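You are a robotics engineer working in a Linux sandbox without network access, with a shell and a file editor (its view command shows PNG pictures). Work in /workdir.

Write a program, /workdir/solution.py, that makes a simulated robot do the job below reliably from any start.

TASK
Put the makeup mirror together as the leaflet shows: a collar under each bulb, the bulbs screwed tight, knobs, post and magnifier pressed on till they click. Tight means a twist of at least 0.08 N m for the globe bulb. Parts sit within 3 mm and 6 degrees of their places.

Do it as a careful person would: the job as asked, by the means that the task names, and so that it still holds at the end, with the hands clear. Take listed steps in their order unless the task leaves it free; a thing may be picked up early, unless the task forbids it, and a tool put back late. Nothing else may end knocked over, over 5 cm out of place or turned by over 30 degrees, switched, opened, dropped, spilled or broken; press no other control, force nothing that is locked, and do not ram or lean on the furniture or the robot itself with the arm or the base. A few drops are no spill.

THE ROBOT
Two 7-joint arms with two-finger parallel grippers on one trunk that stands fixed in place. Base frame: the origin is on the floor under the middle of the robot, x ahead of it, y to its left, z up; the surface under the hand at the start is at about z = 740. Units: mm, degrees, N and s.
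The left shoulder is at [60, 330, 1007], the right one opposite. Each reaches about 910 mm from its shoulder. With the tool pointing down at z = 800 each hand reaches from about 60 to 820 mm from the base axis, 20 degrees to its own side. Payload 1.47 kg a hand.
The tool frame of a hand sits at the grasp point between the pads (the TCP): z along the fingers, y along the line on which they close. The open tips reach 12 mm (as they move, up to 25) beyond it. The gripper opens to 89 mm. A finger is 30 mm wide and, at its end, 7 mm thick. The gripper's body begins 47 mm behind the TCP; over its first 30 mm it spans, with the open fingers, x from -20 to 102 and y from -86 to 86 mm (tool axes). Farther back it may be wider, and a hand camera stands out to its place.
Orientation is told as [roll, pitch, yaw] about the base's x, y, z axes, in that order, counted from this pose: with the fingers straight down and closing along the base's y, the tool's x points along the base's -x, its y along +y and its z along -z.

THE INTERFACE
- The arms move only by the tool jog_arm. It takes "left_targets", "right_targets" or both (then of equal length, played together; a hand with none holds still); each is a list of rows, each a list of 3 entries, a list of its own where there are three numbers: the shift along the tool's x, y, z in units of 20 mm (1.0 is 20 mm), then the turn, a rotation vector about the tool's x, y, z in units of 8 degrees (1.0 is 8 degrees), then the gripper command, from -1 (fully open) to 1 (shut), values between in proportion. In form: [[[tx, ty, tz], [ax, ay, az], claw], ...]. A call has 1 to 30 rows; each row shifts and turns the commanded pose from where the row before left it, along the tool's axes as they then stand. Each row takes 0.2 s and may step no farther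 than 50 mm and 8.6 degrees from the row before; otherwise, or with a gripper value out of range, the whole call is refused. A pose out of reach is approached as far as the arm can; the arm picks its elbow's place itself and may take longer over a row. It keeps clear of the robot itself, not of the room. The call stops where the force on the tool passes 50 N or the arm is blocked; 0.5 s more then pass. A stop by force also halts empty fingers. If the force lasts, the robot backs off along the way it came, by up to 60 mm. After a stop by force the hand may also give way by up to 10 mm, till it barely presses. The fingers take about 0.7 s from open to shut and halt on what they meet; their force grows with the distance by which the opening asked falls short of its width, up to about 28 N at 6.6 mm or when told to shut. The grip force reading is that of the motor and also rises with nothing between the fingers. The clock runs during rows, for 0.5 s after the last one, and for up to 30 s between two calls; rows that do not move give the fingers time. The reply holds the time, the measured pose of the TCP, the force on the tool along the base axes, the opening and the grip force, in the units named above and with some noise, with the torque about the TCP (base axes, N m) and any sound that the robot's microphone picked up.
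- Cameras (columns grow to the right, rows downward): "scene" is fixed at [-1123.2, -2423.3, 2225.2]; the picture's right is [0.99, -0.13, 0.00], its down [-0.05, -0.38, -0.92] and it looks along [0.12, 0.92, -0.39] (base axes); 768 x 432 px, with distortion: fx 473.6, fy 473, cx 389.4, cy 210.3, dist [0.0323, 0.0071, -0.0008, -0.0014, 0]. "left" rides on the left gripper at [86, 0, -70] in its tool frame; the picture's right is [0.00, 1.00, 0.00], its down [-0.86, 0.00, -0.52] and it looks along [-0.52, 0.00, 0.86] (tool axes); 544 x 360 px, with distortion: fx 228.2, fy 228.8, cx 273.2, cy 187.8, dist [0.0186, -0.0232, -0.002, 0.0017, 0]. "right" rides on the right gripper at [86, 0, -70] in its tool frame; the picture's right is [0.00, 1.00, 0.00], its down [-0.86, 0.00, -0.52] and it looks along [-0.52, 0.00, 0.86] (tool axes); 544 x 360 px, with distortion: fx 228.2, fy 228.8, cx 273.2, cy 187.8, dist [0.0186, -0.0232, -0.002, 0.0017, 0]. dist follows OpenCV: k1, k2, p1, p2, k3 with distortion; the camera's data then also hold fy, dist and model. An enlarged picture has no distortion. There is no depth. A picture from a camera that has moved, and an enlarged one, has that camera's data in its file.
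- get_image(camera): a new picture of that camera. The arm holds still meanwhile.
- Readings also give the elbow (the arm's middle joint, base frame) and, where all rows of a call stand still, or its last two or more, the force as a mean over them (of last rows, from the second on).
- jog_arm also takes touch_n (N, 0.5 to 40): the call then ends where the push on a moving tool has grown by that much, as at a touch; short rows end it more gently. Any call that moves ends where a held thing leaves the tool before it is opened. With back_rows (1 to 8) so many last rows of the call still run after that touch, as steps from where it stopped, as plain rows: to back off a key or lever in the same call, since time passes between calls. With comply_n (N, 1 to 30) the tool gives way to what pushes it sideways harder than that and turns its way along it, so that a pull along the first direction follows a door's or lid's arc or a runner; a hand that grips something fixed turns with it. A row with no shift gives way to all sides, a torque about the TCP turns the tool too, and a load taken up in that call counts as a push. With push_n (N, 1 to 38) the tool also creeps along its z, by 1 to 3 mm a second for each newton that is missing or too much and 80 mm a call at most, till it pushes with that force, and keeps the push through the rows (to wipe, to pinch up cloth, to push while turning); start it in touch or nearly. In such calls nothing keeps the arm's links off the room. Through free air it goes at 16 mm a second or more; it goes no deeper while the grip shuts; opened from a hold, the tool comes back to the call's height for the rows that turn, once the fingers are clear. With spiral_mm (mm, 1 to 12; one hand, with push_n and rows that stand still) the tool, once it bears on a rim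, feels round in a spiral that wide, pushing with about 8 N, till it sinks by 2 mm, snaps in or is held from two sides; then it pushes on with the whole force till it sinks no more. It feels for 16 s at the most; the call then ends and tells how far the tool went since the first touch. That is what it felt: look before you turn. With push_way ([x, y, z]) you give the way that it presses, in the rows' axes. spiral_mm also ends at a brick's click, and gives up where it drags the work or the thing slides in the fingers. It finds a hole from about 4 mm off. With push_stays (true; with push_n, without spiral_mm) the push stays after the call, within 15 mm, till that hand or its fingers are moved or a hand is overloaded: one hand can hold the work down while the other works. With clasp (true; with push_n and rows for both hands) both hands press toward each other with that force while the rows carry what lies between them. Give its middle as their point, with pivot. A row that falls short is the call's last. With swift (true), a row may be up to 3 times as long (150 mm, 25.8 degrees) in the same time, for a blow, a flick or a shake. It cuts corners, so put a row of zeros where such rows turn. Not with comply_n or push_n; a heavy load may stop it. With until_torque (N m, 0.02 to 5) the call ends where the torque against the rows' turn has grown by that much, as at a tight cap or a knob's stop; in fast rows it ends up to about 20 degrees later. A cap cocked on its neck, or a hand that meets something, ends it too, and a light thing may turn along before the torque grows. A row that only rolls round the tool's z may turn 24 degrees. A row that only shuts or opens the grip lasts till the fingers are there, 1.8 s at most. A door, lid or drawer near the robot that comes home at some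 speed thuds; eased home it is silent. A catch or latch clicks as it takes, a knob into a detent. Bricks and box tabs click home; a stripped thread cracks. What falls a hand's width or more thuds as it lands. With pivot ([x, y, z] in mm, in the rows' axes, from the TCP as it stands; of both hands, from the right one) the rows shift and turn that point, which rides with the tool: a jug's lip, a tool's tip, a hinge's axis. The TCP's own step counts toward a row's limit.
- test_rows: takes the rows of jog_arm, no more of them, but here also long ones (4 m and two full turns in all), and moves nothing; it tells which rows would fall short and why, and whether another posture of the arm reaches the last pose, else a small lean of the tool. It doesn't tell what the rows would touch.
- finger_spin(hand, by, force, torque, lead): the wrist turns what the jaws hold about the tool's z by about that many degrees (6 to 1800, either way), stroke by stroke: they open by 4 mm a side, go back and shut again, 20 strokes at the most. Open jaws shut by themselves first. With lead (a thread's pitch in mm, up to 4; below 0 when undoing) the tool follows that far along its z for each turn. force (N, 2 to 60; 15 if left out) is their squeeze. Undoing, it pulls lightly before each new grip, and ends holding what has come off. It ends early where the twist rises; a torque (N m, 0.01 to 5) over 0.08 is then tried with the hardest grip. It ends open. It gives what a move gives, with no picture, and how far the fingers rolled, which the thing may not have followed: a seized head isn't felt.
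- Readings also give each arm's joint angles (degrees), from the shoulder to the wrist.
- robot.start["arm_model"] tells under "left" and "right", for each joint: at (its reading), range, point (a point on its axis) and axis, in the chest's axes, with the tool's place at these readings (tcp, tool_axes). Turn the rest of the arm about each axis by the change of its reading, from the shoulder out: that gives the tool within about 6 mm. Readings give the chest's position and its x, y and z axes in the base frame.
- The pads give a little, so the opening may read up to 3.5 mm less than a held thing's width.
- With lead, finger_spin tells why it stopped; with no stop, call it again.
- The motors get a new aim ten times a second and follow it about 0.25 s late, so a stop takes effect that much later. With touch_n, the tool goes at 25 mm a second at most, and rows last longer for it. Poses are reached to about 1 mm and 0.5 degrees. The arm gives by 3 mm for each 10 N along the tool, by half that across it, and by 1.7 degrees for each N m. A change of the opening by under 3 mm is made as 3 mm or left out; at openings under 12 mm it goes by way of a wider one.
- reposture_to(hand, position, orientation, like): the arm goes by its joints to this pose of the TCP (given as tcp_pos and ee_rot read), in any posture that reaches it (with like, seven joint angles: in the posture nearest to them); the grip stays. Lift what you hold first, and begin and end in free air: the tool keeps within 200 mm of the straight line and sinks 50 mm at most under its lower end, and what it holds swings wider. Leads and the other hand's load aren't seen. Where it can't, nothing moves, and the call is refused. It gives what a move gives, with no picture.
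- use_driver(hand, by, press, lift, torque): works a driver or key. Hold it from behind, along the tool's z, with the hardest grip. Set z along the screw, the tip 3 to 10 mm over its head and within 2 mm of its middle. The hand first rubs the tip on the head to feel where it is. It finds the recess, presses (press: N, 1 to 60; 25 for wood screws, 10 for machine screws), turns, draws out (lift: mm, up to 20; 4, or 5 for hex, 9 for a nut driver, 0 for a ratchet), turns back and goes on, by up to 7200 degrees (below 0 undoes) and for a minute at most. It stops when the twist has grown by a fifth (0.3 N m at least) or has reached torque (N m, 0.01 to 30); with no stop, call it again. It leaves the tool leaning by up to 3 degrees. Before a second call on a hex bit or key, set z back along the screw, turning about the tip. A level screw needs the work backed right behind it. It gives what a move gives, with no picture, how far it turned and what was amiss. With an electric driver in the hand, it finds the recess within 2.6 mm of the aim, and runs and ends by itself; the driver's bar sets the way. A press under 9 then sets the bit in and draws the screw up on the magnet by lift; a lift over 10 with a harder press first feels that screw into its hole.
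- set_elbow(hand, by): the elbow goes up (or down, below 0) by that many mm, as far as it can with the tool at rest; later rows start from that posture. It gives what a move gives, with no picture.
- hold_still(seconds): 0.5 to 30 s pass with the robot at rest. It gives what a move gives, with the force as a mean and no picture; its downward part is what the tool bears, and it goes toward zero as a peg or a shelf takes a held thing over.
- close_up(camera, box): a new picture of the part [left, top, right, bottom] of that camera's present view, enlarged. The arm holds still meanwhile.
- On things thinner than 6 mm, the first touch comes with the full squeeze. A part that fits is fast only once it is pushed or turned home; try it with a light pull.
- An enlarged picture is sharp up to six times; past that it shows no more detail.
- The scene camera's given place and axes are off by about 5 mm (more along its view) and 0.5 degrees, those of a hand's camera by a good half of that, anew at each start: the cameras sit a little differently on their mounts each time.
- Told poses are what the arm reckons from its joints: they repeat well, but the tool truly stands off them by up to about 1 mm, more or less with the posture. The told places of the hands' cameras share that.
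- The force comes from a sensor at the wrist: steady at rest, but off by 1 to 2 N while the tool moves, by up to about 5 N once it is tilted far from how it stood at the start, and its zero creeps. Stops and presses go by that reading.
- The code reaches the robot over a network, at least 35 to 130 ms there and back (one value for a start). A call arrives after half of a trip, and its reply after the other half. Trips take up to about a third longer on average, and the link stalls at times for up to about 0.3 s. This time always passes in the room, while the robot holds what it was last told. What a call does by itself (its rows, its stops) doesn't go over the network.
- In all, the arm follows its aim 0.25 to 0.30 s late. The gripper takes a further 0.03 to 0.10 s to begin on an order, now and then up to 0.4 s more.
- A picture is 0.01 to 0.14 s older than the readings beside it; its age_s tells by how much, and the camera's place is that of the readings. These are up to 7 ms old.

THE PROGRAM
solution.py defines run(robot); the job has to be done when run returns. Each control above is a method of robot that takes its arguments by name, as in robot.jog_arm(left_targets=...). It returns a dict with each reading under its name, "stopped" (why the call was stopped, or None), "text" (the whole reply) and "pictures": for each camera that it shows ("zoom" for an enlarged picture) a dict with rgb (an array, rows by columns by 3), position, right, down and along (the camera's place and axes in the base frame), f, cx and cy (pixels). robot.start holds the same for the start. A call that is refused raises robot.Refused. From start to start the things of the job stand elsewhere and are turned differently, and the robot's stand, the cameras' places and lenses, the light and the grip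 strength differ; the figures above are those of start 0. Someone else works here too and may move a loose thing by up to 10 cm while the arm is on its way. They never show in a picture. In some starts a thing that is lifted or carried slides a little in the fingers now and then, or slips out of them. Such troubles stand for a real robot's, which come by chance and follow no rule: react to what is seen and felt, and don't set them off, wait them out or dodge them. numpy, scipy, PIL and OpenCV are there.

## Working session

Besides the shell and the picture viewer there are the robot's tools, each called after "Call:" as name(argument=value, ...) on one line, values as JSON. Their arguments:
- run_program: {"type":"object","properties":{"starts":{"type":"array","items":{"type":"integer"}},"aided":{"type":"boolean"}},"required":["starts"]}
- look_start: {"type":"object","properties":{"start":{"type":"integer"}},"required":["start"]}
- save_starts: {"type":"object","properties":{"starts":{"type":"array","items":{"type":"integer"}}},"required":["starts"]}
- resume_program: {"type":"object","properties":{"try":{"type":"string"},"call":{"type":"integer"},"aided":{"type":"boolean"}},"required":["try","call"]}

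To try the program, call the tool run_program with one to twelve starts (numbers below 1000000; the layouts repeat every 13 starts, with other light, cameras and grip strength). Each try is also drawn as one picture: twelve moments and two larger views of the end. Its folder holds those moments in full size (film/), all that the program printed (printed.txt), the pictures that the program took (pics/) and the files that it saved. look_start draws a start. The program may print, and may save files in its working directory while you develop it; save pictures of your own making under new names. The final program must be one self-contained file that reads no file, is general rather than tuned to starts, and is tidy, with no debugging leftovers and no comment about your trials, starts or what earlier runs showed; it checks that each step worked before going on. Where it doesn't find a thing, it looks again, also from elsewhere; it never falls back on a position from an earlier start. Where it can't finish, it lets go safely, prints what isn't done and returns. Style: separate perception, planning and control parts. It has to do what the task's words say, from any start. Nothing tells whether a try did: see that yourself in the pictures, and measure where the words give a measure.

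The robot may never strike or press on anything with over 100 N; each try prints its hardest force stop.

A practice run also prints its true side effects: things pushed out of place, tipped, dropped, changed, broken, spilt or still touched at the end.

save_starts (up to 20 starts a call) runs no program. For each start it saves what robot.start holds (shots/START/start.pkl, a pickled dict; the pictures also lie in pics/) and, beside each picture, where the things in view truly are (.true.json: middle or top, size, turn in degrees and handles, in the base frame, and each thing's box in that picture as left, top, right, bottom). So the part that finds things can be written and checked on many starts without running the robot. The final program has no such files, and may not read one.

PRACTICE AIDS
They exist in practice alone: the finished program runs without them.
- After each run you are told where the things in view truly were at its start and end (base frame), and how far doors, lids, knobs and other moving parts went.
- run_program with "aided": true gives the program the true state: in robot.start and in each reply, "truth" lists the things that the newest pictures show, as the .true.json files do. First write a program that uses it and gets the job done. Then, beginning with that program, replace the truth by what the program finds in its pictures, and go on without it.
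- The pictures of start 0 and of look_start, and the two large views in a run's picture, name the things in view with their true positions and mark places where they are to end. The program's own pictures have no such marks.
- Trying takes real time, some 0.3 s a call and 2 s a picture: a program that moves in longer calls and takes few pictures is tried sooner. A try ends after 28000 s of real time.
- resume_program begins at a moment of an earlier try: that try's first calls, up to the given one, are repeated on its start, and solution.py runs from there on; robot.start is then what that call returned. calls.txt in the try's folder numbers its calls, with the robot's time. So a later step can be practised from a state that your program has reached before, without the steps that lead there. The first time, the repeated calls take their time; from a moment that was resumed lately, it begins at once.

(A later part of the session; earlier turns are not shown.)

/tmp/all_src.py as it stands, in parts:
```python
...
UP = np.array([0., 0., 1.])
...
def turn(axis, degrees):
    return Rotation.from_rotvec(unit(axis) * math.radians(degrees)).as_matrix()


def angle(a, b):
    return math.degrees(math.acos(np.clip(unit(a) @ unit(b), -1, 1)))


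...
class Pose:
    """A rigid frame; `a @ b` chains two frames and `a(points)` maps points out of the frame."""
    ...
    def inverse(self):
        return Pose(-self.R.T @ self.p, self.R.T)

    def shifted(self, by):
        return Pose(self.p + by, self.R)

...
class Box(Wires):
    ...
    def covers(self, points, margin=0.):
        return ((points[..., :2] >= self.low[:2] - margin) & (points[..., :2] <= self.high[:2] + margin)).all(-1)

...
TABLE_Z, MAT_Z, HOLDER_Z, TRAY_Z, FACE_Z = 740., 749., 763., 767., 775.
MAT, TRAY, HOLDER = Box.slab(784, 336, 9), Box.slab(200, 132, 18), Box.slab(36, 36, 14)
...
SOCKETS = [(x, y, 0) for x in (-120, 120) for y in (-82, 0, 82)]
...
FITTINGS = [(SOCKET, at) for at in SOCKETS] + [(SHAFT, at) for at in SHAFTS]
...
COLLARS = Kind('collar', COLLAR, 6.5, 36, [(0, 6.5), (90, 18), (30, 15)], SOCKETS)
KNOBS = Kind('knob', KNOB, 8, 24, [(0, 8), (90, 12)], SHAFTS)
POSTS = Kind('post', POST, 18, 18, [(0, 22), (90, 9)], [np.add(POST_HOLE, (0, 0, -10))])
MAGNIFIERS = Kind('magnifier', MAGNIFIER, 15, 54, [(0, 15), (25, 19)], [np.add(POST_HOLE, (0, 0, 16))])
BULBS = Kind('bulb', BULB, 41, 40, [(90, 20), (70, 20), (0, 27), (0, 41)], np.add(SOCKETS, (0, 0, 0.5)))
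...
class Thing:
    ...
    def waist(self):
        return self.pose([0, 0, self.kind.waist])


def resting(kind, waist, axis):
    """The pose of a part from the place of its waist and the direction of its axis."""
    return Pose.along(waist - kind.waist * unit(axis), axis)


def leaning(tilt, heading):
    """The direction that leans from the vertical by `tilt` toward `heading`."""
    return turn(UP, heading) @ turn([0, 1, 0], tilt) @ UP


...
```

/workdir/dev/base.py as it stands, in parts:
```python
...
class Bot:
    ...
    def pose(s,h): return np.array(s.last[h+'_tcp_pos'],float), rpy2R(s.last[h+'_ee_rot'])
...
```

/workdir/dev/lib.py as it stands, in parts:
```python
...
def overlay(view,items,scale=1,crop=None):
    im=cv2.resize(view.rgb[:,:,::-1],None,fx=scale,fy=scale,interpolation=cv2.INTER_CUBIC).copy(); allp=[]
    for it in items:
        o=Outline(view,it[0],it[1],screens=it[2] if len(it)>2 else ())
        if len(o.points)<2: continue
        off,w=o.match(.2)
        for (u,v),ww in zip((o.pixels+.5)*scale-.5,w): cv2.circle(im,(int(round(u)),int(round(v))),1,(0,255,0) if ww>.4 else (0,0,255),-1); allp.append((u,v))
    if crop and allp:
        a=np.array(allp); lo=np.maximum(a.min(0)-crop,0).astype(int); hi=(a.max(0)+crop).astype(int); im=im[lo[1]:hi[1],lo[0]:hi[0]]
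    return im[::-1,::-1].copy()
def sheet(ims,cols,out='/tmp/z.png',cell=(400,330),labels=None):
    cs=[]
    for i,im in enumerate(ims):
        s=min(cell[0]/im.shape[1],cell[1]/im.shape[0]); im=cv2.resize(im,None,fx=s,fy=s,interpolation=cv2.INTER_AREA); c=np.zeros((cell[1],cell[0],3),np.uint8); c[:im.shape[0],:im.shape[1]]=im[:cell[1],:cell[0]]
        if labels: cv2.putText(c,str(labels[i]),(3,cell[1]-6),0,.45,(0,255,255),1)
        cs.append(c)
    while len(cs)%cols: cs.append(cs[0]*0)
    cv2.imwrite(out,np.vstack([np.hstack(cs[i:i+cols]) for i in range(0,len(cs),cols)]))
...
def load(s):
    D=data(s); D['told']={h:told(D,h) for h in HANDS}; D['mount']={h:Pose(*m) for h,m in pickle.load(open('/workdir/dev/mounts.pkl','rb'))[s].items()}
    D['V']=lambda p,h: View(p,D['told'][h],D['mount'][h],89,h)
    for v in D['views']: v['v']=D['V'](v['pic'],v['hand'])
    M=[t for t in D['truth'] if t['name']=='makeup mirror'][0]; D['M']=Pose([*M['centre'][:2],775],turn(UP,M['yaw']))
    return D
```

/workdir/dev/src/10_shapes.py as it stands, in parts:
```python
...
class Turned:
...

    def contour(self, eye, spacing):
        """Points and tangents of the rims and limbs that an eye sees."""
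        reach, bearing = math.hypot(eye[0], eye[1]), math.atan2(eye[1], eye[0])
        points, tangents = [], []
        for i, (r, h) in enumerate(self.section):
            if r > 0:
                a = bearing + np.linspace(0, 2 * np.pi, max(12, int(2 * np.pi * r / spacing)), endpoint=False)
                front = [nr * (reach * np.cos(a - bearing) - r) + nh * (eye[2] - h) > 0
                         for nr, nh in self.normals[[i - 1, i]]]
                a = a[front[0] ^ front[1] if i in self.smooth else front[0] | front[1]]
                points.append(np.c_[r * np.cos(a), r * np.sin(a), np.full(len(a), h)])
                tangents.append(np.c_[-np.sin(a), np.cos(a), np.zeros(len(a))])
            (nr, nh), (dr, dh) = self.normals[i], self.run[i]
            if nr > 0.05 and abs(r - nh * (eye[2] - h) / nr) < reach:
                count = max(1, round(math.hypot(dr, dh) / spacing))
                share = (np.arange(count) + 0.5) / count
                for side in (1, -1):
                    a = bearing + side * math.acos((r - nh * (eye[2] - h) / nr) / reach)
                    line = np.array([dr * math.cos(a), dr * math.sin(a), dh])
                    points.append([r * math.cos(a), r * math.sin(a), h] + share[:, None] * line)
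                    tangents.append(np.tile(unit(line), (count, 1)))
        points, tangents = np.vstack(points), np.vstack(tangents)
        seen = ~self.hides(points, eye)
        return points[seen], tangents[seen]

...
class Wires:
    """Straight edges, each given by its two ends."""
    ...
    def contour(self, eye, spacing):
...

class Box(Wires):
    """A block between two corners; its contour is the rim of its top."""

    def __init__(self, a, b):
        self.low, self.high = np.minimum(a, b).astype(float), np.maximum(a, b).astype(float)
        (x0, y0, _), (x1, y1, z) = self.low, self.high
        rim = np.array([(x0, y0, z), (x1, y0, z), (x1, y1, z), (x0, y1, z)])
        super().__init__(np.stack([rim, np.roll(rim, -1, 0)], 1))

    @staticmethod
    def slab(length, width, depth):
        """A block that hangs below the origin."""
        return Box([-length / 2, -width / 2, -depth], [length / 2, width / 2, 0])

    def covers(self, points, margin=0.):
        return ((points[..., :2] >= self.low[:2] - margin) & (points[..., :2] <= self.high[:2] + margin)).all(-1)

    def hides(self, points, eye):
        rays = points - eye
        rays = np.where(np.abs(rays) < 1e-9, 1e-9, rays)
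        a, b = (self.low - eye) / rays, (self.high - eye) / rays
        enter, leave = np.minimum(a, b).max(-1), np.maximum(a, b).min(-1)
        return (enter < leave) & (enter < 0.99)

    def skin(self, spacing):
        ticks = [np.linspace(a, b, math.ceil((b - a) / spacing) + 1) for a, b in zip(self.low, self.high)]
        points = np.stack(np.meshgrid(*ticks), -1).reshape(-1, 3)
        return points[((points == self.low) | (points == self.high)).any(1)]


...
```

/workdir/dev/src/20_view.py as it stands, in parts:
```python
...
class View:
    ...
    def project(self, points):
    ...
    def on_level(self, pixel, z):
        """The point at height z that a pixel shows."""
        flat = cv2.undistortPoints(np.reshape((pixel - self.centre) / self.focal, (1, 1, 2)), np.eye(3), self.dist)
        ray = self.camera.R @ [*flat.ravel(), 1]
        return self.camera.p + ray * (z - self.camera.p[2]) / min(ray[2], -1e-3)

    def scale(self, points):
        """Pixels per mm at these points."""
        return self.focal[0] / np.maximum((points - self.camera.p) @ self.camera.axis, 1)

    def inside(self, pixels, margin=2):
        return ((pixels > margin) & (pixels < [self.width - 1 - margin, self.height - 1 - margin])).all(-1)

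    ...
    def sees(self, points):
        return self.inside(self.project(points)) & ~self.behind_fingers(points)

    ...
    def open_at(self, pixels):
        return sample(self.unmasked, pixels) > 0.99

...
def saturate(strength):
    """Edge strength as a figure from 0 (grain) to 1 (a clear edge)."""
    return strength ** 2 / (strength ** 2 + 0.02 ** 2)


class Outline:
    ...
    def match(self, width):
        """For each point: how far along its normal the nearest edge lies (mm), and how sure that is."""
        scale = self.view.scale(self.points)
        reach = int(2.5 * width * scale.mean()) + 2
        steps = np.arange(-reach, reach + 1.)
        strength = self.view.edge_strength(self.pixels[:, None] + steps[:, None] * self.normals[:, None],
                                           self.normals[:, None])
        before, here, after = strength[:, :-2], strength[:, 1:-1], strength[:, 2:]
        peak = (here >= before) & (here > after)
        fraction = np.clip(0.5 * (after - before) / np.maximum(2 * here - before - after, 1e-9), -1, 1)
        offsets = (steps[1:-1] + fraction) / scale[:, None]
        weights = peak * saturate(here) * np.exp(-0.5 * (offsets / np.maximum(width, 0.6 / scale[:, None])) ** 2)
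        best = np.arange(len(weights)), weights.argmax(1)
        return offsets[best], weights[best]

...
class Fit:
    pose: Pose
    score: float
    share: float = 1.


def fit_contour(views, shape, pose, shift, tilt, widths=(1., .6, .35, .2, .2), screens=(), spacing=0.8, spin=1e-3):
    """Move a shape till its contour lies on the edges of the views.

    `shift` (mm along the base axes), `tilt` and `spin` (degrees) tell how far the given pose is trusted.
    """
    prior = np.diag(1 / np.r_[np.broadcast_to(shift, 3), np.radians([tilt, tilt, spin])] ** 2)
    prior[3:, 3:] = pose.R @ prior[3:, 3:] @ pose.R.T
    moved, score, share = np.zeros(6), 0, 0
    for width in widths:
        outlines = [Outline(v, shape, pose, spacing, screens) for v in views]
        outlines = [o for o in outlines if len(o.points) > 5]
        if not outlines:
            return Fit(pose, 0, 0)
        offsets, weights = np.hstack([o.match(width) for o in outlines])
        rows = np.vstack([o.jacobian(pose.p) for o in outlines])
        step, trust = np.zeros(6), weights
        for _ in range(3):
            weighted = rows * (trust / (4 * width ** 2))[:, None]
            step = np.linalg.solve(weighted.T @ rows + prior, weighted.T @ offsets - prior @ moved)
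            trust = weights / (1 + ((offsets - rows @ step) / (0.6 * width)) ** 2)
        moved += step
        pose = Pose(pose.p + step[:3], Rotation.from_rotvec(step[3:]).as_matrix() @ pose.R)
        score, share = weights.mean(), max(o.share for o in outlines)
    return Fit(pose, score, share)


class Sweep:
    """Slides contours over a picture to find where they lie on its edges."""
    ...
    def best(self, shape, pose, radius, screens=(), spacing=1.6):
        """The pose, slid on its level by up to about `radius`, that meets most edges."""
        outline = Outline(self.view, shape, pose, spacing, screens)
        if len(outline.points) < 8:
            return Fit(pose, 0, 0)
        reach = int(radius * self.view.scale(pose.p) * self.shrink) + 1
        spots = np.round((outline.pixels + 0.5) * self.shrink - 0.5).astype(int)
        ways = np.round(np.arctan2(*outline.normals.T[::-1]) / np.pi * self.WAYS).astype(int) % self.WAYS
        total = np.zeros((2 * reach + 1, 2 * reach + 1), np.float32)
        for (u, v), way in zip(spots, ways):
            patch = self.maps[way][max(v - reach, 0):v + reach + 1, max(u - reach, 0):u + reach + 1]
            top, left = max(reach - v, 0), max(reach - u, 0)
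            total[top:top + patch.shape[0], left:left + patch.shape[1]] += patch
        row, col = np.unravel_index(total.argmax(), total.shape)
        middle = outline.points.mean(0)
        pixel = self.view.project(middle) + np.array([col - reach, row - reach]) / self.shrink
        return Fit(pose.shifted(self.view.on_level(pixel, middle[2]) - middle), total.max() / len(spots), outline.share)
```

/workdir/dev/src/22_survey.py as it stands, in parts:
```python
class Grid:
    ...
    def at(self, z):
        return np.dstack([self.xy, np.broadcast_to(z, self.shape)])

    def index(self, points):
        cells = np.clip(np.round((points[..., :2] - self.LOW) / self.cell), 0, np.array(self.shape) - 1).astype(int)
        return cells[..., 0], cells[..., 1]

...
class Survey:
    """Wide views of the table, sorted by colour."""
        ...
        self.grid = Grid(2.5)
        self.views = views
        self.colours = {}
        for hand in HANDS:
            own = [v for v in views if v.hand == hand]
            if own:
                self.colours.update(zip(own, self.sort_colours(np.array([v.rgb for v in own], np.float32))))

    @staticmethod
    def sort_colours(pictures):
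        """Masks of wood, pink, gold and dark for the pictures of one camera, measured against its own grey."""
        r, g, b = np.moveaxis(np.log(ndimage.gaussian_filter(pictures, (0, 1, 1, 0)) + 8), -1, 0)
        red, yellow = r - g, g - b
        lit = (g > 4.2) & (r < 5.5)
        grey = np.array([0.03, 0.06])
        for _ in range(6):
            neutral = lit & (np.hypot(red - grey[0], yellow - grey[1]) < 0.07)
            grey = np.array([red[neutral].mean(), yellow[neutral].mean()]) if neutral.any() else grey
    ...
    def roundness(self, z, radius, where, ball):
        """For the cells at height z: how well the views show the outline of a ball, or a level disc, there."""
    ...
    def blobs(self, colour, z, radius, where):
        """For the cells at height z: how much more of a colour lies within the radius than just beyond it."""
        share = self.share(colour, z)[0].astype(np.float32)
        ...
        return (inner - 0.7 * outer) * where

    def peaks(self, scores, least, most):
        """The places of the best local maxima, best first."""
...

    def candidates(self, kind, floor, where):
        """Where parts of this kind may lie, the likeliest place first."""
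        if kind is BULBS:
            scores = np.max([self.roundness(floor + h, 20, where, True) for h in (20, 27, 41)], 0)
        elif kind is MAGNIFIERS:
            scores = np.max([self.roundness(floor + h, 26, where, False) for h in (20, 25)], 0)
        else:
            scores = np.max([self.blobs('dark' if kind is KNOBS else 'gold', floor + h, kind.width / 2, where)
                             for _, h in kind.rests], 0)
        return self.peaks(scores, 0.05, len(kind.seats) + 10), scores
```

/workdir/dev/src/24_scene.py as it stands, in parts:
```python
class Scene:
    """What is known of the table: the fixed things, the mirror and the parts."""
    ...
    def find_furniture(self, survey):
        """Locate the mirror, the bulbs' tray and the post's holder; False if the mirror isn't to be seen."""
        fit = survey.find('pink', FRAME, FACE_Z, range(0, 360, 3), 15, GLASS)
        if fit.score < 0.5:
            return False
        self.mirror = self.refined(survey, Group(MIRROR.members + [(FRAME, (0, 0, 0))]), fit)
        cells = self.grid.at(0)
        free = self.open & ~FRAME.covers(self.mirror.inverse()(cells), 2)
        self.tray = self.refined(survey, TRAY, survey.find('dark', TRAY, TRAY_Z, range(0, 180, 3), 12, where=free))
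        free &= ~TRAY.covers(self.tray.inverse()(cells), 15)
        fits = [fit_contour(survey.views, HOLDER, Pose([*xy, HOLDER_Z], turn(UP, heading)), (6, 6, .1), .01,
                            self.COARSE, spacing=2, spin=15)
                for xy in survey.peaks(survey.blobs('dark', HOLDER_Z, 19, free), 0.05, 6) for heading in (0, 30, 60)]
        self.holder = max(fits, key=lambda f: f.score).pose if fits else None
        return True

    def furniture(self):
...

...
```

View /tmp/z.png

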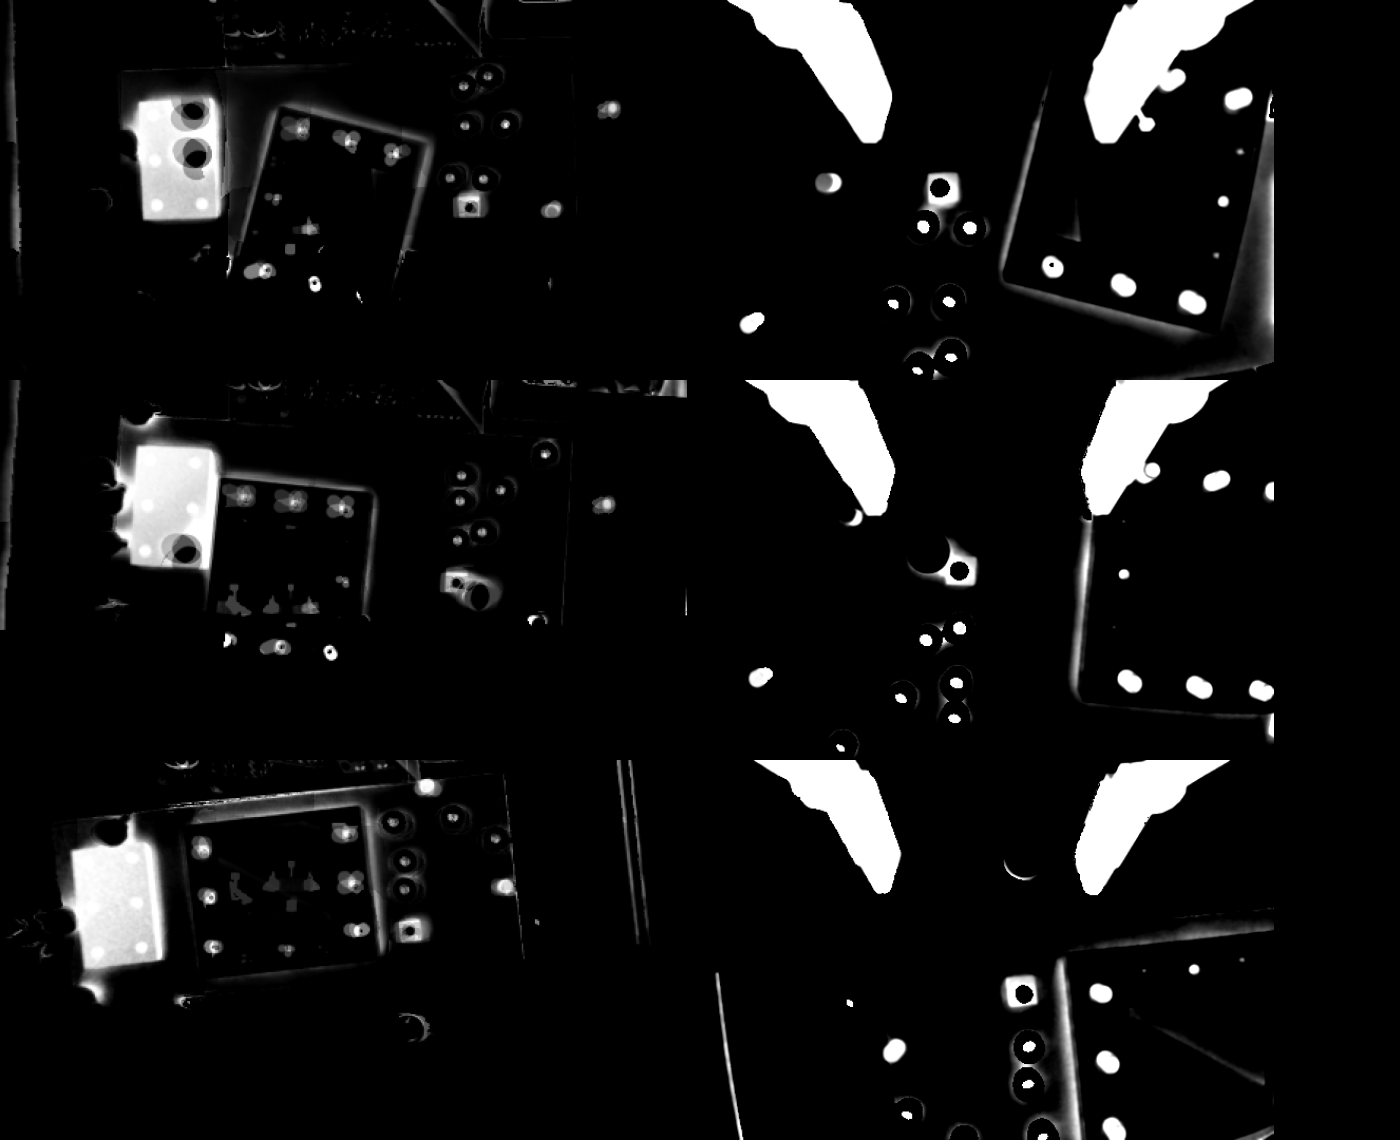

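```bash
cd /workdir; python3 - <<'E'
s=open('dev/src/20_view.py').read()
s=s.rstrip()+'''


def locate(shape, guesses, views, radius, shift, tilt, spin=1e-3, screens=()):
    """The best fit of a shape that lies within `radius` of one of the guessed poses.

    The first view picks among the guesses; all views then refine the best few.
    """
    sweep = Sweep(views[0], guesses[0].p)
    swept = sorted((sweep.best(shape, guess, radius, screens) for guess in guesses), key=lambda fit: -fit.score)
    fits = [fit_contour(views, shape, fit.pose, shift, tilt, (2, 1.4, 1, .6, .4, .3), screens, 1.2, spin)
            for fit in swept[:4]]
    return max(fits, key=lambda fit: fit.score)


'''
open('dev/src/20_view.py','w').write(s)

s=open('dev/src/22_survey.py').read()
a=s.index("    def candidates(")
s=s[:a]+'''    def candidates(self, kind, floor, where):
        """Where parts of this kind may lie, the likeliest place first."""
        if kind is BULBS:
            scores = np.max([self.roundness(floor + h, 20, where, True) for h in (20, 27, 41)], 0)
        elif kind is MAGNIFIERS:
            scores = np.max([self.roundness(floor + h, 26, where, False) for h in (20, 25)], 0)
        elif kind is KNOBS:
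            scores = self.roundness(floor + 16, 11.5, where, False) + self.blobs('dark', floor + 12, 12, where)
        else:
            scores = np.max([self.blobs('gold', floor + h, kind.width / 2, where) for _, h in kind.rests], 0)
        return self.peaks(scores, 0.05, len(kind.seats) + 8)

    def showing(self, point):
        """The views that show a point, the steepest first."""
        around = point + 22 * np.array([(0, 0, 0), (1, 0, 0), (-1, 0, 0), (0, 1, 0), (0, -1, 0)])
        shown = {view: view.open_at(view.project(around)).sum() for view in self.views}
        return sorted((view for view in self.views if shown[view] > 1),
                      key=lambda view: angle(view.camera.p - point, UP) - 20 * shown[view])


'''
open('dev/src/22_survey.py','w').write(s)

s=open('dev/src/24_scene.py').read()
a=s.index("        fits = [fit_contour(survey.views, HOLDER"); b=s.index("        self.holder = max")
s=s[:a]+'''        spots = [np.r_[xy, HOLDER_Z] for xy in survey.peaks(survey.blobs('dark', HOLDER_Z, 22, free), 0.02, 10)]
        fits = [locate(HOLDER, [Pose(spot, turn(UP, a)) for a in range(0, 90, 10)], survey.showing(spot), 20,
                       (3, 3, .1), .01, 6) for spot in spots if survey.showing(spot)]
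'''+s[b:]
s=s.rstrip()+'''

    def solids(self, without=None):
        """Everything that stands on the table, as (shape, pose)."""
        fixed = self.furniture() + [(HOLDER, self.holder)] * (self.holder is not None)
        fittings = [(shape, self.mirror @ Pose(at)) for shape, at in FITTINGS]
        return fixed + fittings + [(t.kind.shape, t.pose) for t in self.things if t is not without]

    def screens(self, point, without=None):
        """What may hide a thing at this point from a camera above."""
        return [(shape, pose) for shape, pose in self.solids(without) if shape is not MAT and
                (shape.covers(pose.inverse()(point), 60) if isinstance(shape, Box) else
                 np.linalg.norm(pose.p - point) < 90)]

    def vacant(self):
        """The cells where a part that isn't known yet may lie."""
        free = self.open.copy()
        spots = [(t.waist, 0.6 * t.kind.width) for t in self.things] + [(self.mirror(at), 13) for at in SOCKETS]
        for point, radius in spots:
            free &= np.linalg.norm(self.grid.xy - point[:2], axis=-1) > radius
        return free

    def recognise(self, kind, xy, views):
        """Fit a part of this kind near a place, in whichever way it rests there."""
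        floor = self.floor(np.array([[*xy, 0]]))[0]
        guesses = [resting(kind, np.r_[xy, floor + height], leaning(tilt, heading))
                   for tilt, height in kind.rests for heading in range(0, 360 if tilt else 1, 15)]
        return locate(kind.shape, guesses, views, 14, 5, 12, screens=self.screens(np.r_[xy, floor]))


'''
open('dev/src/24_scene.py','w').write(s)
E
cat > /tmp/t3.py <<'E'
exec(open('/workdir/dev/lib.py').read())
import time
ims=[];lab=[]
for s in [int(a) for a in sys.argv[2:]]:
    D=load(s); t=time.time(); vs=[v['v'] for v in D['views']]; S=Survey(vs); C=Scene(S); C.find_furniture(S)
    Z=[D['V'](z,v['hand']) for v in D['views'] for _,z in v['zooms'] if z is not None]
    print(s,'hold',(C.mat.inverse()@C.holder).p[:2],end=' | ')
    fl=C.floor(S.grid.at(0))
    for k in (COLLARS,POSTS,MAGNIFIERS,BULBS,KNOBS):
        print(k.name,end=' '); n=0
        for xy in S.candidates(k,fl,C.vacant()):
            P=np.r_[xy,765]; views=S.showing(P)
            if not views or not C.vacant()[S.grid.index(P)]: continue
            z=[v for v in Z if v.inside(v.project(P),130)]
            f=C.recognise(k,xy,z[:1]+views[:4])
            ok=f.score>.4
            print(('%.2f'%f.score)[1:]+('z' if z else '')+('' if ok else '-'),end=' ')
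            if ok:
                C.things.append(Thing(k,f.pose)); n+=1
                if k is not COLLARS: 
                    ims.append(overlay((z+views)[0],[(k.shape,f.pose)],1 if z else 5,crop=25)); lab.append('%d %.2f t%.0f z%.1f'%(s,f.score,angle(f.pose.axis,UP),C.things[-1].waist[2]))
            if n==len(k.seats): break
    print(round(time.time()-t,1))
sheet(ims,10,out=sys.argv[1],cell=(190,170),labels=lab)
E
python3 /tmp/t3.py /tmp/z.png 26 27 28 29 30 31 > /tmp/a.txt & python3 /tmp/t3.py /tmp/z2.png 33 34 35 36 37 38; wait; cat /tmp/a.txt
```

```text
33 hold [212.56 -97.05] | collar .53z .58z .55z .57z .55z .54z post .57z magnifier .52 bulb .90 .66z .64z .65z .75 .54z knob .64z .34- .28z- .45z 35.9
34 hold [214.85 -90.3 ] | collar .67z .64z .61z .66z .60z .63z post .64z magnifier .67 bulb .77z .74 .75 .56 .76 .55z knob .65z .66z 35.1
35 hold [212.77 -97.22] | collar .65z .58 .67z .60z .70z .67z post .53z magnifier .60 bulb .74 .57z .79 .83 .76 .68 knob .71z .70z 32.0
36 hold [208.1  -97.49] | collar .61z .58z .54z .58z .59z .60z post .56z magnifier .58 bulb .64z .66z .89 .86 .59z .68 knob .64z .63z 33.4
37 hold [206.41 -91.1 ] | collar .61z .59z .56z .62z .65z .60z post .41z magnifier .68 bulb .65z .77z .94 .83 .65z .68 knob .63z .73z 32.4
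38 hold [214.95 -96.44] | collar .58z .58z .58z .58z .63z .63z post .60z magnifier .61 bulb .62z .46 .57z .57 .59z .54z knob .60z .69z 32.7
26 hold [213.15 -97.61] | collar .68z .67z .65z .69z .65z .60z post .63z magnifier .65 bulb .72 .92 .84z .71 .69 .61 knob .71z .72z 34.2
27 hold [212.66 -96.73] | collar .59 .56 .56z .61z .54z .58z post .56z magnifier .26z- .25- .30z- .28- .48 bulb .85 .81 .73z .67z .28- .24- .34- .21z- .26- .32- .31- .34- .35- .28- knob .65z .65z 40.9
28 hold [211.9  -96.43] | collar .64z .59z .56z .51z .66z .56z post .56z magnifier .28z- .24z- .26z- .55 bulb .70z .67z .64z .76 .60z .77 knob .61z .69z 35.7
29 hold [208.85 -97.  ] | collar .57z .58z .57z .60z .58z .54z post .60z magnifier .21- .23- .26- .29- .25z- .27- .25- .19- .20- bulb .90 .70 .66 .73 .76 .25z- .22- .28- .30- .28- .32- .29- .25- .26- knob .57z .60z 43.5
30 hold [213.61 -90.66] | collar .66z .65z .68z .62z .63z .63z post .43z magnifier .29- .67 bulb .85 .79 .73 .74 .69z .26- .62z knob .70z .74z 37.6
31 hold [213.45 -96.84] | collar .59z .53z .61z .56z .58z .57z post .56z magnifier .28- .22- .28- .32- .24- .22- .26- .20z- .67 bulb .82 .78 .81 .81 .67 .72 knob .59z .59z 34.9
```

View /tmp/z2.png

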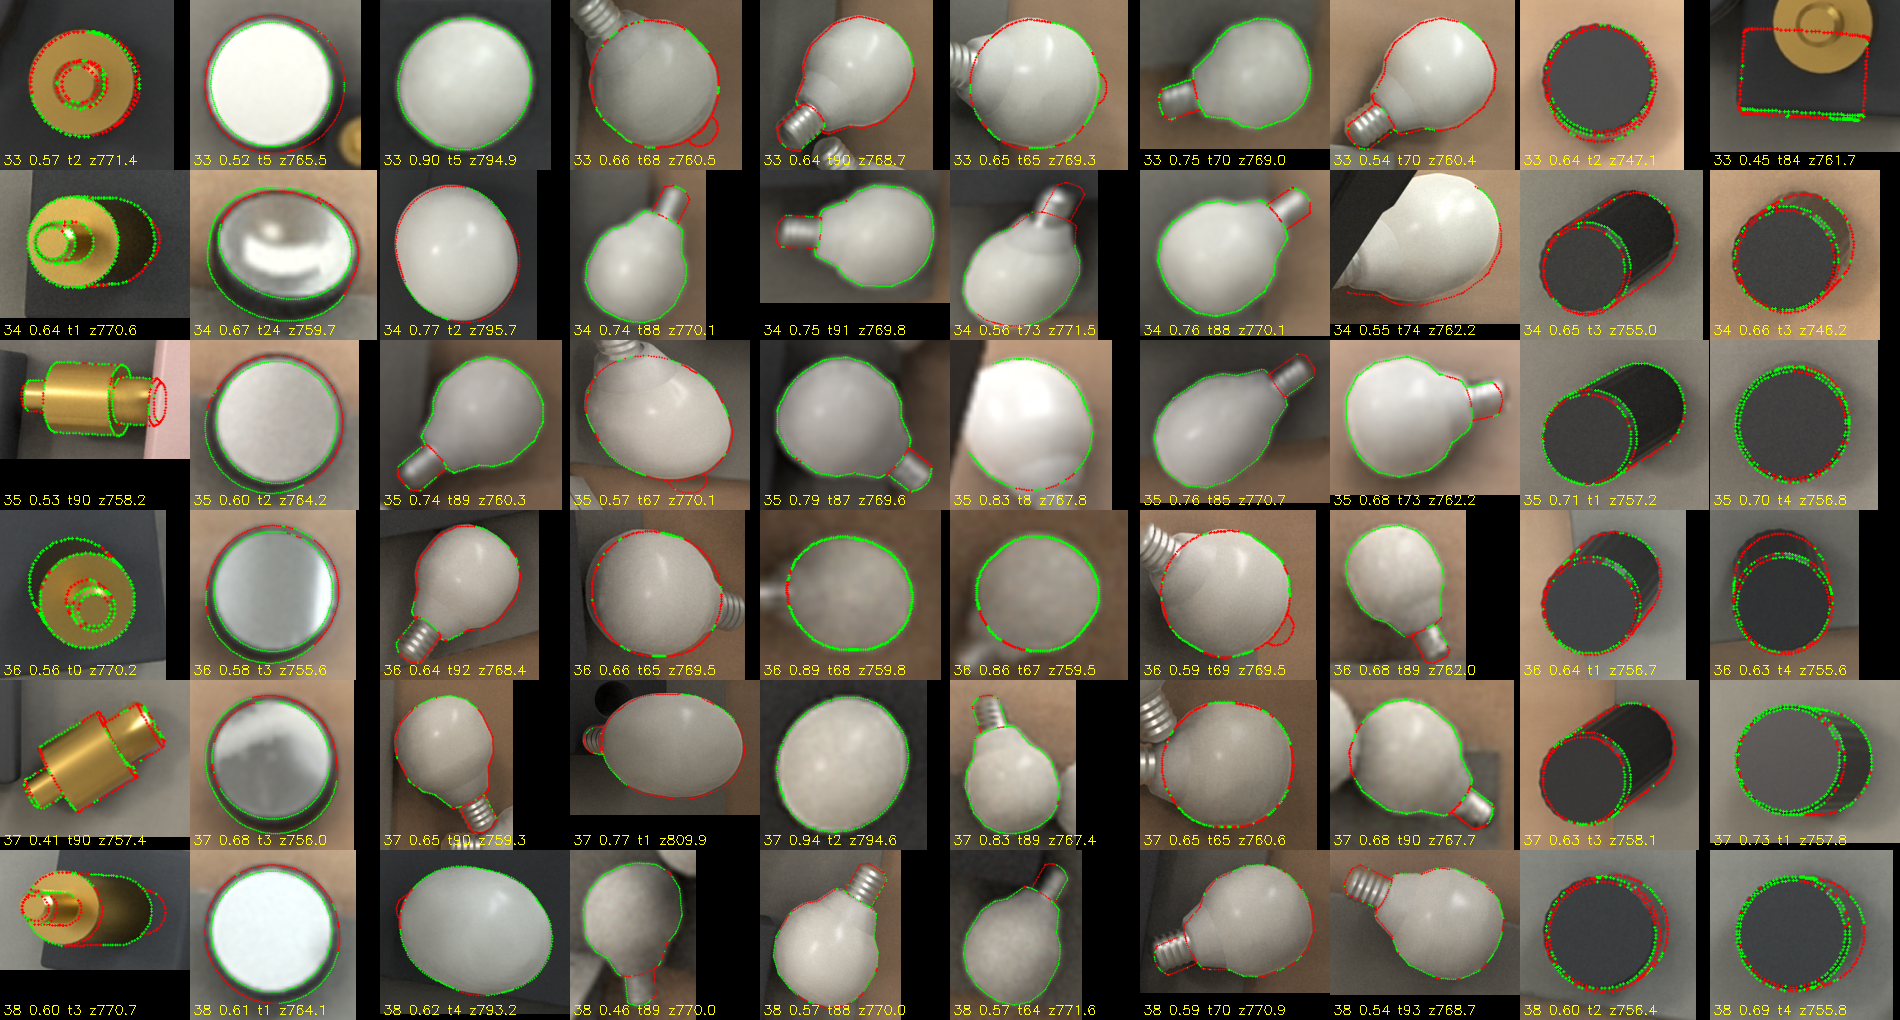

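```bash
cd /workdir; python3 - <<'E'
s=open('dev/src/10_shapes.py').read()
a=s.index("class Box(Wires):"); b=s.index("    @staticmethod\n    def slab")
s=s[:a]+'''class Box:
    """A block between two corners."""

    def __init__(self, a, b):
        self.low, self.high = np.minimum(a, b).astype(float), np.maximum(a, b).astype(float)

'''+s[b:]
s=s.replace('''    def covers(self, points, margin=0.):''','''    def contour(self, eye, spacing):
        """The edges of the faces that an eye sees."""
        ends, facing = np.array([self.low, self.high]), np.array([eye < self.low, eye > self.high])
        edges = []
        for along, (i, j) in enumerate([(1, 2), (0, 2), (0, 1)]):
            for a, b in np.ndindex(2, 2):
                edge = ends.copy()
                edge[:, i], edge[:, j] = ends[a, i], ends[b, j]
                if facing[a, i] or facing[b, j]:
                    edges.append(edge)
        return Wires(edges).contour(eye, spacing)

    def covers(self, points, margin=0.):''')
s=s.replace("for along, (i, j) in enumerate([(1, 2), (0, 2), (0, 1)]):","for i, j in (1, 2), (0, 2), (0, 1):")
open('dev/src/10_shapes.py','w').write(s)

s=open('dev/src/20_view.py').read()
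s=s.replace('''        """For each point: how far along its normal the nearest edge lies (mm), and how sure that is."""''','''        """For each point: how far along its normal the nearest edge lies (mm), how sure and how exact that is."""''')
s=s.replace('''        weights = peak * saturate(here) * np.exp(-0.5 * (offsets / np.maximum(width, 0.6 / scale[:, None])) ** 2)
        best = np.arange(len(weights)), weights.argmax(1)
        return offsets[best], weights[best]''','''        spread = np.maximum(width, 0.6 / scale)
        weights = peak * saturate(here) * np.exp(-0.5 * (offsets / spread[:, None]) ** 2)
        best = np.arange(len(weights)), weights.argmax(1)
        return offsets[best], weights[best], spread''')
s=s.replace('''    pose: Pose
    score: float
    share: float = 1.
''','''    pose: Pose
    score: float        # the mean agreement of the contour with the edges, from 0 to 1
    share: float = 1.   # the part of the contour that is in sight
    points: int = 1

    @property
    def evidence(self):
        """Agreement beyond chance, summed, so that a fit gains by each edge that it explains."""
        return (self.score - 0.18) * self.points
''')
s=s.replace("offsets, weights = np.hstack([o.match(width) for o in outlines])","offsets, weights, spread = np.hstack([o.match(width) for o in outlines])")
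s=s.replace("(trust / (4 * width ** 2))","(trust / (4 * spread ** 2))").replace("/ (0.6 * width)) ** 2)","/ (0.6 * spread)) ** 2)")
s=s.replace('''    moved, score, share = np.zeros(6), 0, 0
''','''    moved = np.zeros(6)
''').replace('''        score, share = weights.mean(), max(o.share for o in outlines)
    return Fit(pose, score, share)''','''    return Fit(pose, weights.mean(), max(o.share for o in outlines), len(weights))''')
s=s.replace('''        return Fit(pose.shifted(self.view.on_level(pixel, middle[2]) - middle), total.max() / len(spots), outline.share)''','''        pose = pose.shifted(self.view.on_level(pixel, middle[2]) - middle)
        return Fit(pose, total.max() / len(spots), outline.share, len(spots))''')
s=s.replace("key=lambda fit: -fit.score)","key=lambda fit: -fit.evidence)").replace("max(fits, key=lambda fit: fit.score)","max(fits, key=lambda fit: fit.evidence)").replace("swept[:4]","swept[:6]")
open('dev/src/20_view.py','w').write(s)
s=open('dev/src/22_survey.py').read()
s=s.replace("self.roundness(floor + h, 26, where, False)","self.roundness(floor + h, 24.5, where, False)")
open('dev/src/22_survey.py','w').write(s)
s=open('dev/lib.py').read()
s=s.replace("off,w=o.match(.2)","off,w,_=o.match(.2)")
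open('dev/lib.py','w').write(s)
s=open('/tmp/t3.py').read()
s=s.replace("(COLLARS,POSTS,MAGNIFIERS,BULBS,KNOBS)","(COLLARS,POSTS,BULBS,MAGNIFIERS,KNOBS)")
open('/tmp/t3.py','w').write(s)
s=open('dev/src/24_scene.py').read()
s=s.replace('''        for point, radius in spots:''','''        for point, radius in spots + [(self.holder.p, 20)] * (self.holder is not None and POSTS in self.kinds()):''') if 0 else s
open('dev/src/24_scene.py','w').write(s)
E
python3 /tmp/t3.py /tmp/z.png 26 27 28 29 30 31 > /tmp/a.txt & python3 /tmp/t3.py /tmp/z2.png 33 34 35 36 37 38; wait; cat /tmp/a.txt
```

```text
33 hold [212.78 -97.07] | collar .53z .60z .56z .57z .54z .54z post .58z bulb .68 .66z .66z .67z .75 .55z magnifier .32- .27z- .23- .25z- .27- .16z- .21- .22- .19z- knob .65z .36- .28z- .45z 45.8
34 hold [214.47 -90.37] | collar .67z .64z .61z .66z .60z .63z post .65z bulb .78z .74 .75 .71 .76 .38- .56z magnifier .67 knob .65z .67z 35.0
35 hold [212.73 -97.27] | collar .65z .58 .67z .60z .70z .68z post .52z bulb .74 .67z .79 .68 .76 .68 magnifier .60 knob .71z .71z 34.5
36 hold [211.77 -97.05] | collar .61z .59z .55z .60z .59z .61z post .56z bulb .65z .59z .80 .79 .41 .57z magnifier .35- .24- .27- .27- .21z- .30z- .23- .27- .20z- knob .65z .63z 41.9
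37 hold [206.38 -91.12] | collar .61z .59z .57z .62z .65z .60z post .41z bulb .66z .77z .70 .78 .42 .62z magnifier .22z- .29- .30- .25- .21- .20z- .29- .35- .18- knob .66z .73z 43.3
38 hold [214.83 -96.39] | collar .60z .59z .58z .58z .64z .64z post .61z bulb .62z .46 .57z .47 .54z .55z magnifier .61 knob .60z .70z 31.8
26 hold [213.02 -97.45] | collar .68z .67z .66z .69z .66z .61z post .64z bulb .73 .62 .86z .71 .69 .36- .79 magnifier .65 knob .70z .73z 35.6
27 hold [212.92 -96.76] | collar .59 .57 .57z .62z .54z .58z post .56z bulb .67 .65 .77z .69z .76 .27- .24- .34- .21z- .27- .31- .31- .31- .28- magnifier .18- .19z- .26- .24- .22- .23- .19- .18- .20- knob .65z .66z 48.8
28 hold [212.38 -96.05] | collar .65z .59z .56z .50z .66z .57z post .57z bulb .72z .69z .66z .76 .60z .76 magnifier .54 knob .61z .70z 35.7
29 hold [213.37 -97.  ] | collar .58z .58z .58z .61z .60z .55z post .60z bulb .74 .75 .70 .73 .76 .24z- .25- .28- .23- .27- .32- .29- .25- .27- magnifier .24z- .25- .20- .23- .17- .18- .22- .19- .19- knob .57z .59z 50.9
30 hold [213.39 -90.29] | collar .67z .66z .69z .63z .64z .65z post .44z bulb .67 .62 .73 .74 .71z .61 magnifier .22- .25z- .20- .22- .24- .23- .22- .25- .27- knob .70z .74z 40.4
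31 hold [214.19 -96.89] | collar .59z .53z .61z .56z .58z .58z post .56z bulb .81 .79 .50 .82 .67 .71 magnifier .20z- .22- .69 knob .60z .61z 34.6
```

```bash
cd /workdir; cat > /tmp/t4.py <<'E'
exec(open('/workdir/dev/lib.py').read())
ims=[]
for s in (30,34,37):
    D=load(s); vs=[v['v'] for v in D['views']]; S=Survey(vs); C=Scene(S); C.find_furniture(S)
    for v in S.showing(C.holder.p)[:4]: ims.append(overlay(v,[(HOLDER,C.holder)],6,crop=60))
    while len(ims)%4: ims.append(ims[0]*0)
sheet(ims,4,cell=(300,260))
E
python3 /tmp/t4.py
```

```text
(no output)
```

View /tmp/z.png

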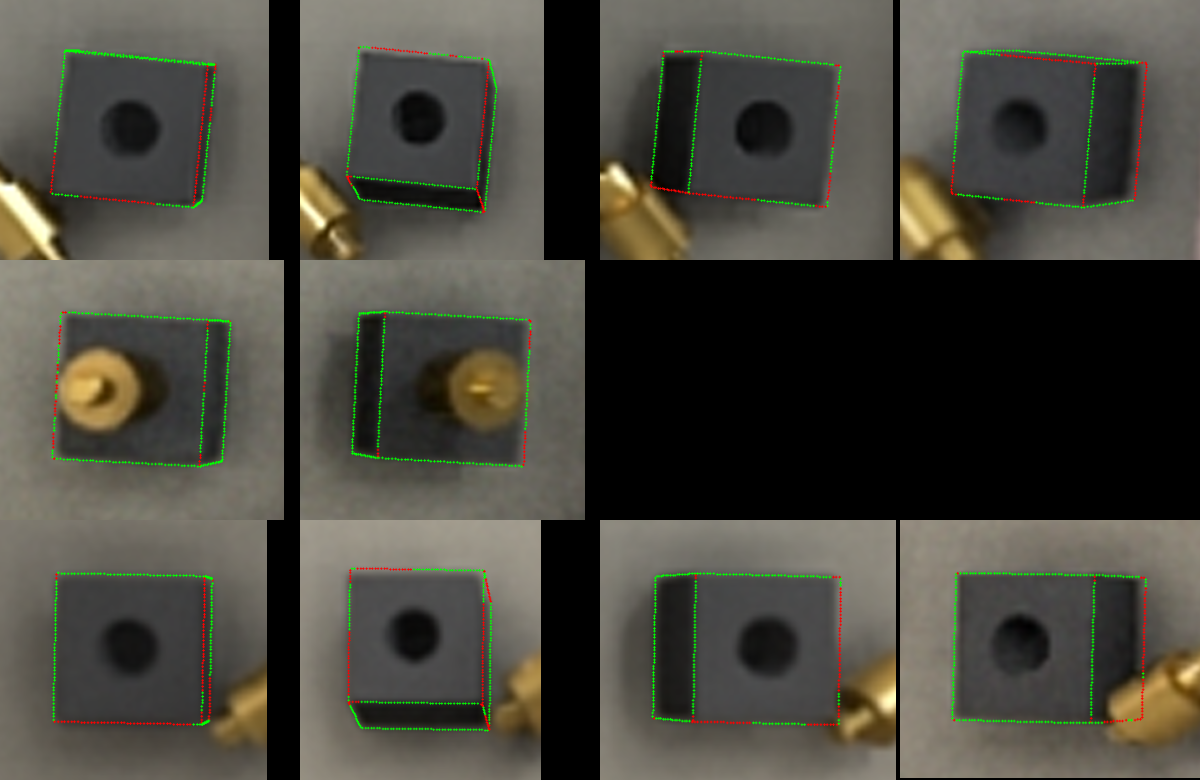

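```bash
cd /workdir; ls runs/011_start3 runs/010_start3 | head -30; grep -h "stroke\|more" runs/011_start3/log.txt runs/011_start3/printed.txt 2>/dev/null | sed -n '1,2p;14,22p' | cut -c1-330; grep -h "push\|down" runs/010_start3/log.txt runs/010_start3/printed.txt 2>/dev/null | cut -c1-300 | head -24; grep -rh -A3 "test_rows\|would" runs/00[3-6]*/printed.txt | cut -c1-300 | head -8
python3 - <<'E'
import cv2
im=cv2.imread('/workdir/runs/012_start26/pics/000_scene.png'); cv2.imwrite('/tmp/z.png',cv2.resize(im[110:400,330:680],None,fx=2.5,fy=2.5,interpolation=cv2.INTER_CUBIC))
E
```

```text
runs/010_start3:
calls.txt
film
film.png
log.txt
pics
printed.txt
solution.py

runs/011_start3:
calls.txt
film
film.png
log.txt
pics
printed.txt
solution.py
stroke 0 t=238.2 p=[529.9, 59.2, 834.3] r=[0.7, 20.6, 145.0] F=[2.8, -1.1, 1.2] T=[-0.02, -0.14, 0.02] w=39.6 | 
stroke 1 t=246.6 p=[529.8, 58.5, 832.9] r=[-0.2, 20.2, 144.4] F=[3.0, -2.6, 0.5] T=[0.09, 0.18, 0.01] w=39.6 | 
stroke 13 t=345.1 p=[529.7, 58.3, 827.3] r=[0.2, 19.9, 144.7] F=[0.9, -2.7, 0.4] T=[0.04, 0.07, 0.01] w=39.2 | 
stroke 14 t=353.6 p=[529.2, 58.5, 826.3] r=[0.1, 19.8, 144.9] F=[0.5, -2.6, 0.1] T=[0.13, 0.0, -0.01] w=39.6 | 
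stroke 15 t=361.3 p=[529.0, 58.8, 825.7] r=[0.2, 19.9, 145.3] F=[0.2, -2.3, 0.0] T=[-0.01, 0.02, 0.0] w=39.6 | 
stroke 16 t=369.3 p=[530.0, 57.1, 826.0] r=[-0.2, 20.2, -170.8] F=[1.3, -0.4, -0.4] T=[0.01, 0.03, -0.09] w=39.6 | stopped in row 4 (left hand): the torque grew by the amount asked; the commanded pose is now the measured one
more t=370.2 p=[530.2, 57.2, 826.0] r=[-0.2, 20.2, -172.1] F=[0.2, -1.4, 0.1] T=[-0.01, -0.04, 0.69] w=39.6 | 
more t=371.1 p=[530.5, 57.3, 826.0] r=[-0.1, 20.2, -175.2] F=[2.7, -2.5, -0.3] T=[0.02, -0.03, 0.63] w=39.6 | 
more t=372.0 p=[530.0, 57.3, 826.0] r=[-0.1, 20.4, -178.6] F=[1.7, -2.0, 0.0] T=[0.02, -0.05, 0.56] w=39.2 | 
more t=372.9 p=[530.7, 57.5, 825.9] r=[0.0, 20.5, 178.7] F=[3.1, -2.8, -0.1] T=[0.05, 0.06, 0.73] w=38.8 | 
more t=373.9 p=[530.2, 57.5, 825.9] r=[0.0, 20.3, 176.0] F=[2.0, -2.5, 0.5] T=[0.03, -0.01, 0.88] w=39.2 | 
down 12 3 t=223.2 p=[511.5, -124.8, 817.1] r=[0.0, 0.0, -179.8] F=[-0.5, 0.2, 0.5] T=[-0.04, -0.06, 0.01] w=0.0 | stopped in row 5 (right hand): touch
push 10 t=225.0 p=[511.9, -124.8, 816.9] r=[-0.2, 0.1, -179.8] F=[-2.3, -0.2, 8.9] T=[-0.06, 0.06, 0.01] w=0.0 | 
push 20 t=226.8 p=[512.0, -124.6, 816.7] r=[-0.2, 0.1, -179.8] F=[-7.6, -2.7, 20.3] T=[-0.1, 0.23, 0.02] w=0.0 | 
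push 26 t=228.7 p=[512.1, -124.5, 816.6] r=[-0.2, 0.1, -179.8] F=[-10.1, -4.0, 26.4] T=[-0.13, 0.35, 0.02] w=0.0 | 
push 30 t=230.5 p=[512.2, -124.4, 816.5] r=[-0.1, 0.0, -179.8] F=[-12.1, -4.9, 30.2] T=[-0.17, 0.41, 0.03] w=0.0 | 
push 34 t=232.3 p=[512.1, -124.2, 815.7] r=[-0.1, 0.0, -179.8] F=[-14.0, -5.9, 34.6] T=[-0.19, 0.5, 0.02] w=0.0 | heard: snap
push 38 t=234.2 p=[512.1, -124.1, 815.7] r=[-0.1, 0.0, -179.8] F=[-15.7, -6.9, 38.4] T=[-0.19, 0.55, 0.03] w=0.0 | 
down 12 3 t=241.8 p=[512.0, -0.8, 816.9] r=[0.0, 0.0, 179.9] F=[-0.1, -0.1, 0.7] T=[-0.01, -0.02, 0.01] w=0.0 | stopped in row 4 (right hand): touch
push 10 t=243.6 p=[512.0, -0.6, 816.7] r=[-0.2, 0.4, 179.9] F=[0.2, 0.4, 8.4] T=[-0.03, 0.02, 0.01] w=0.0 | 
push 20 t=245.5 p=[512.2, -0.6, 816.5] r=[-0.4, 0.1, -179.9] F=[-0.9, -1.6, 17.8] T=[-0.01, 0.02, 0.01] w=0.0 | 
push 26 t=247.3 p=[511.9, -0.7, 815.7] r=[-0.3, 0.1, -179.8] F=[-1.9, -0.8, 24.9] T=[-0.06, 0.07, 0.01] w=0.0 | heard: snap
push 30 t=249.1 p=[511.9, -0.8, 815.7] r=[-0.5, 0.0, -179.8] F=[-0.5, -0.7, 29.7] T=[-0.08, 0.1, 0.02] w=0.0 | 
push 34 t=250.9 p=[511.9, -0.8, 815.6] r=[-0.6, 0.2, -179.8] F=[-1.0, -1.0, 34.1] T=[-0.05, 0.08, 0.01] w=0.0 | 
push 38 t=252.8 p=[512.0, -0.8, 815.6] r=[-0.6, -0.1, -179.8] F=[-1.1, -0.6, 38.0] T=[-0.1, 0.04, -0.01] w=0.0 | 
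```

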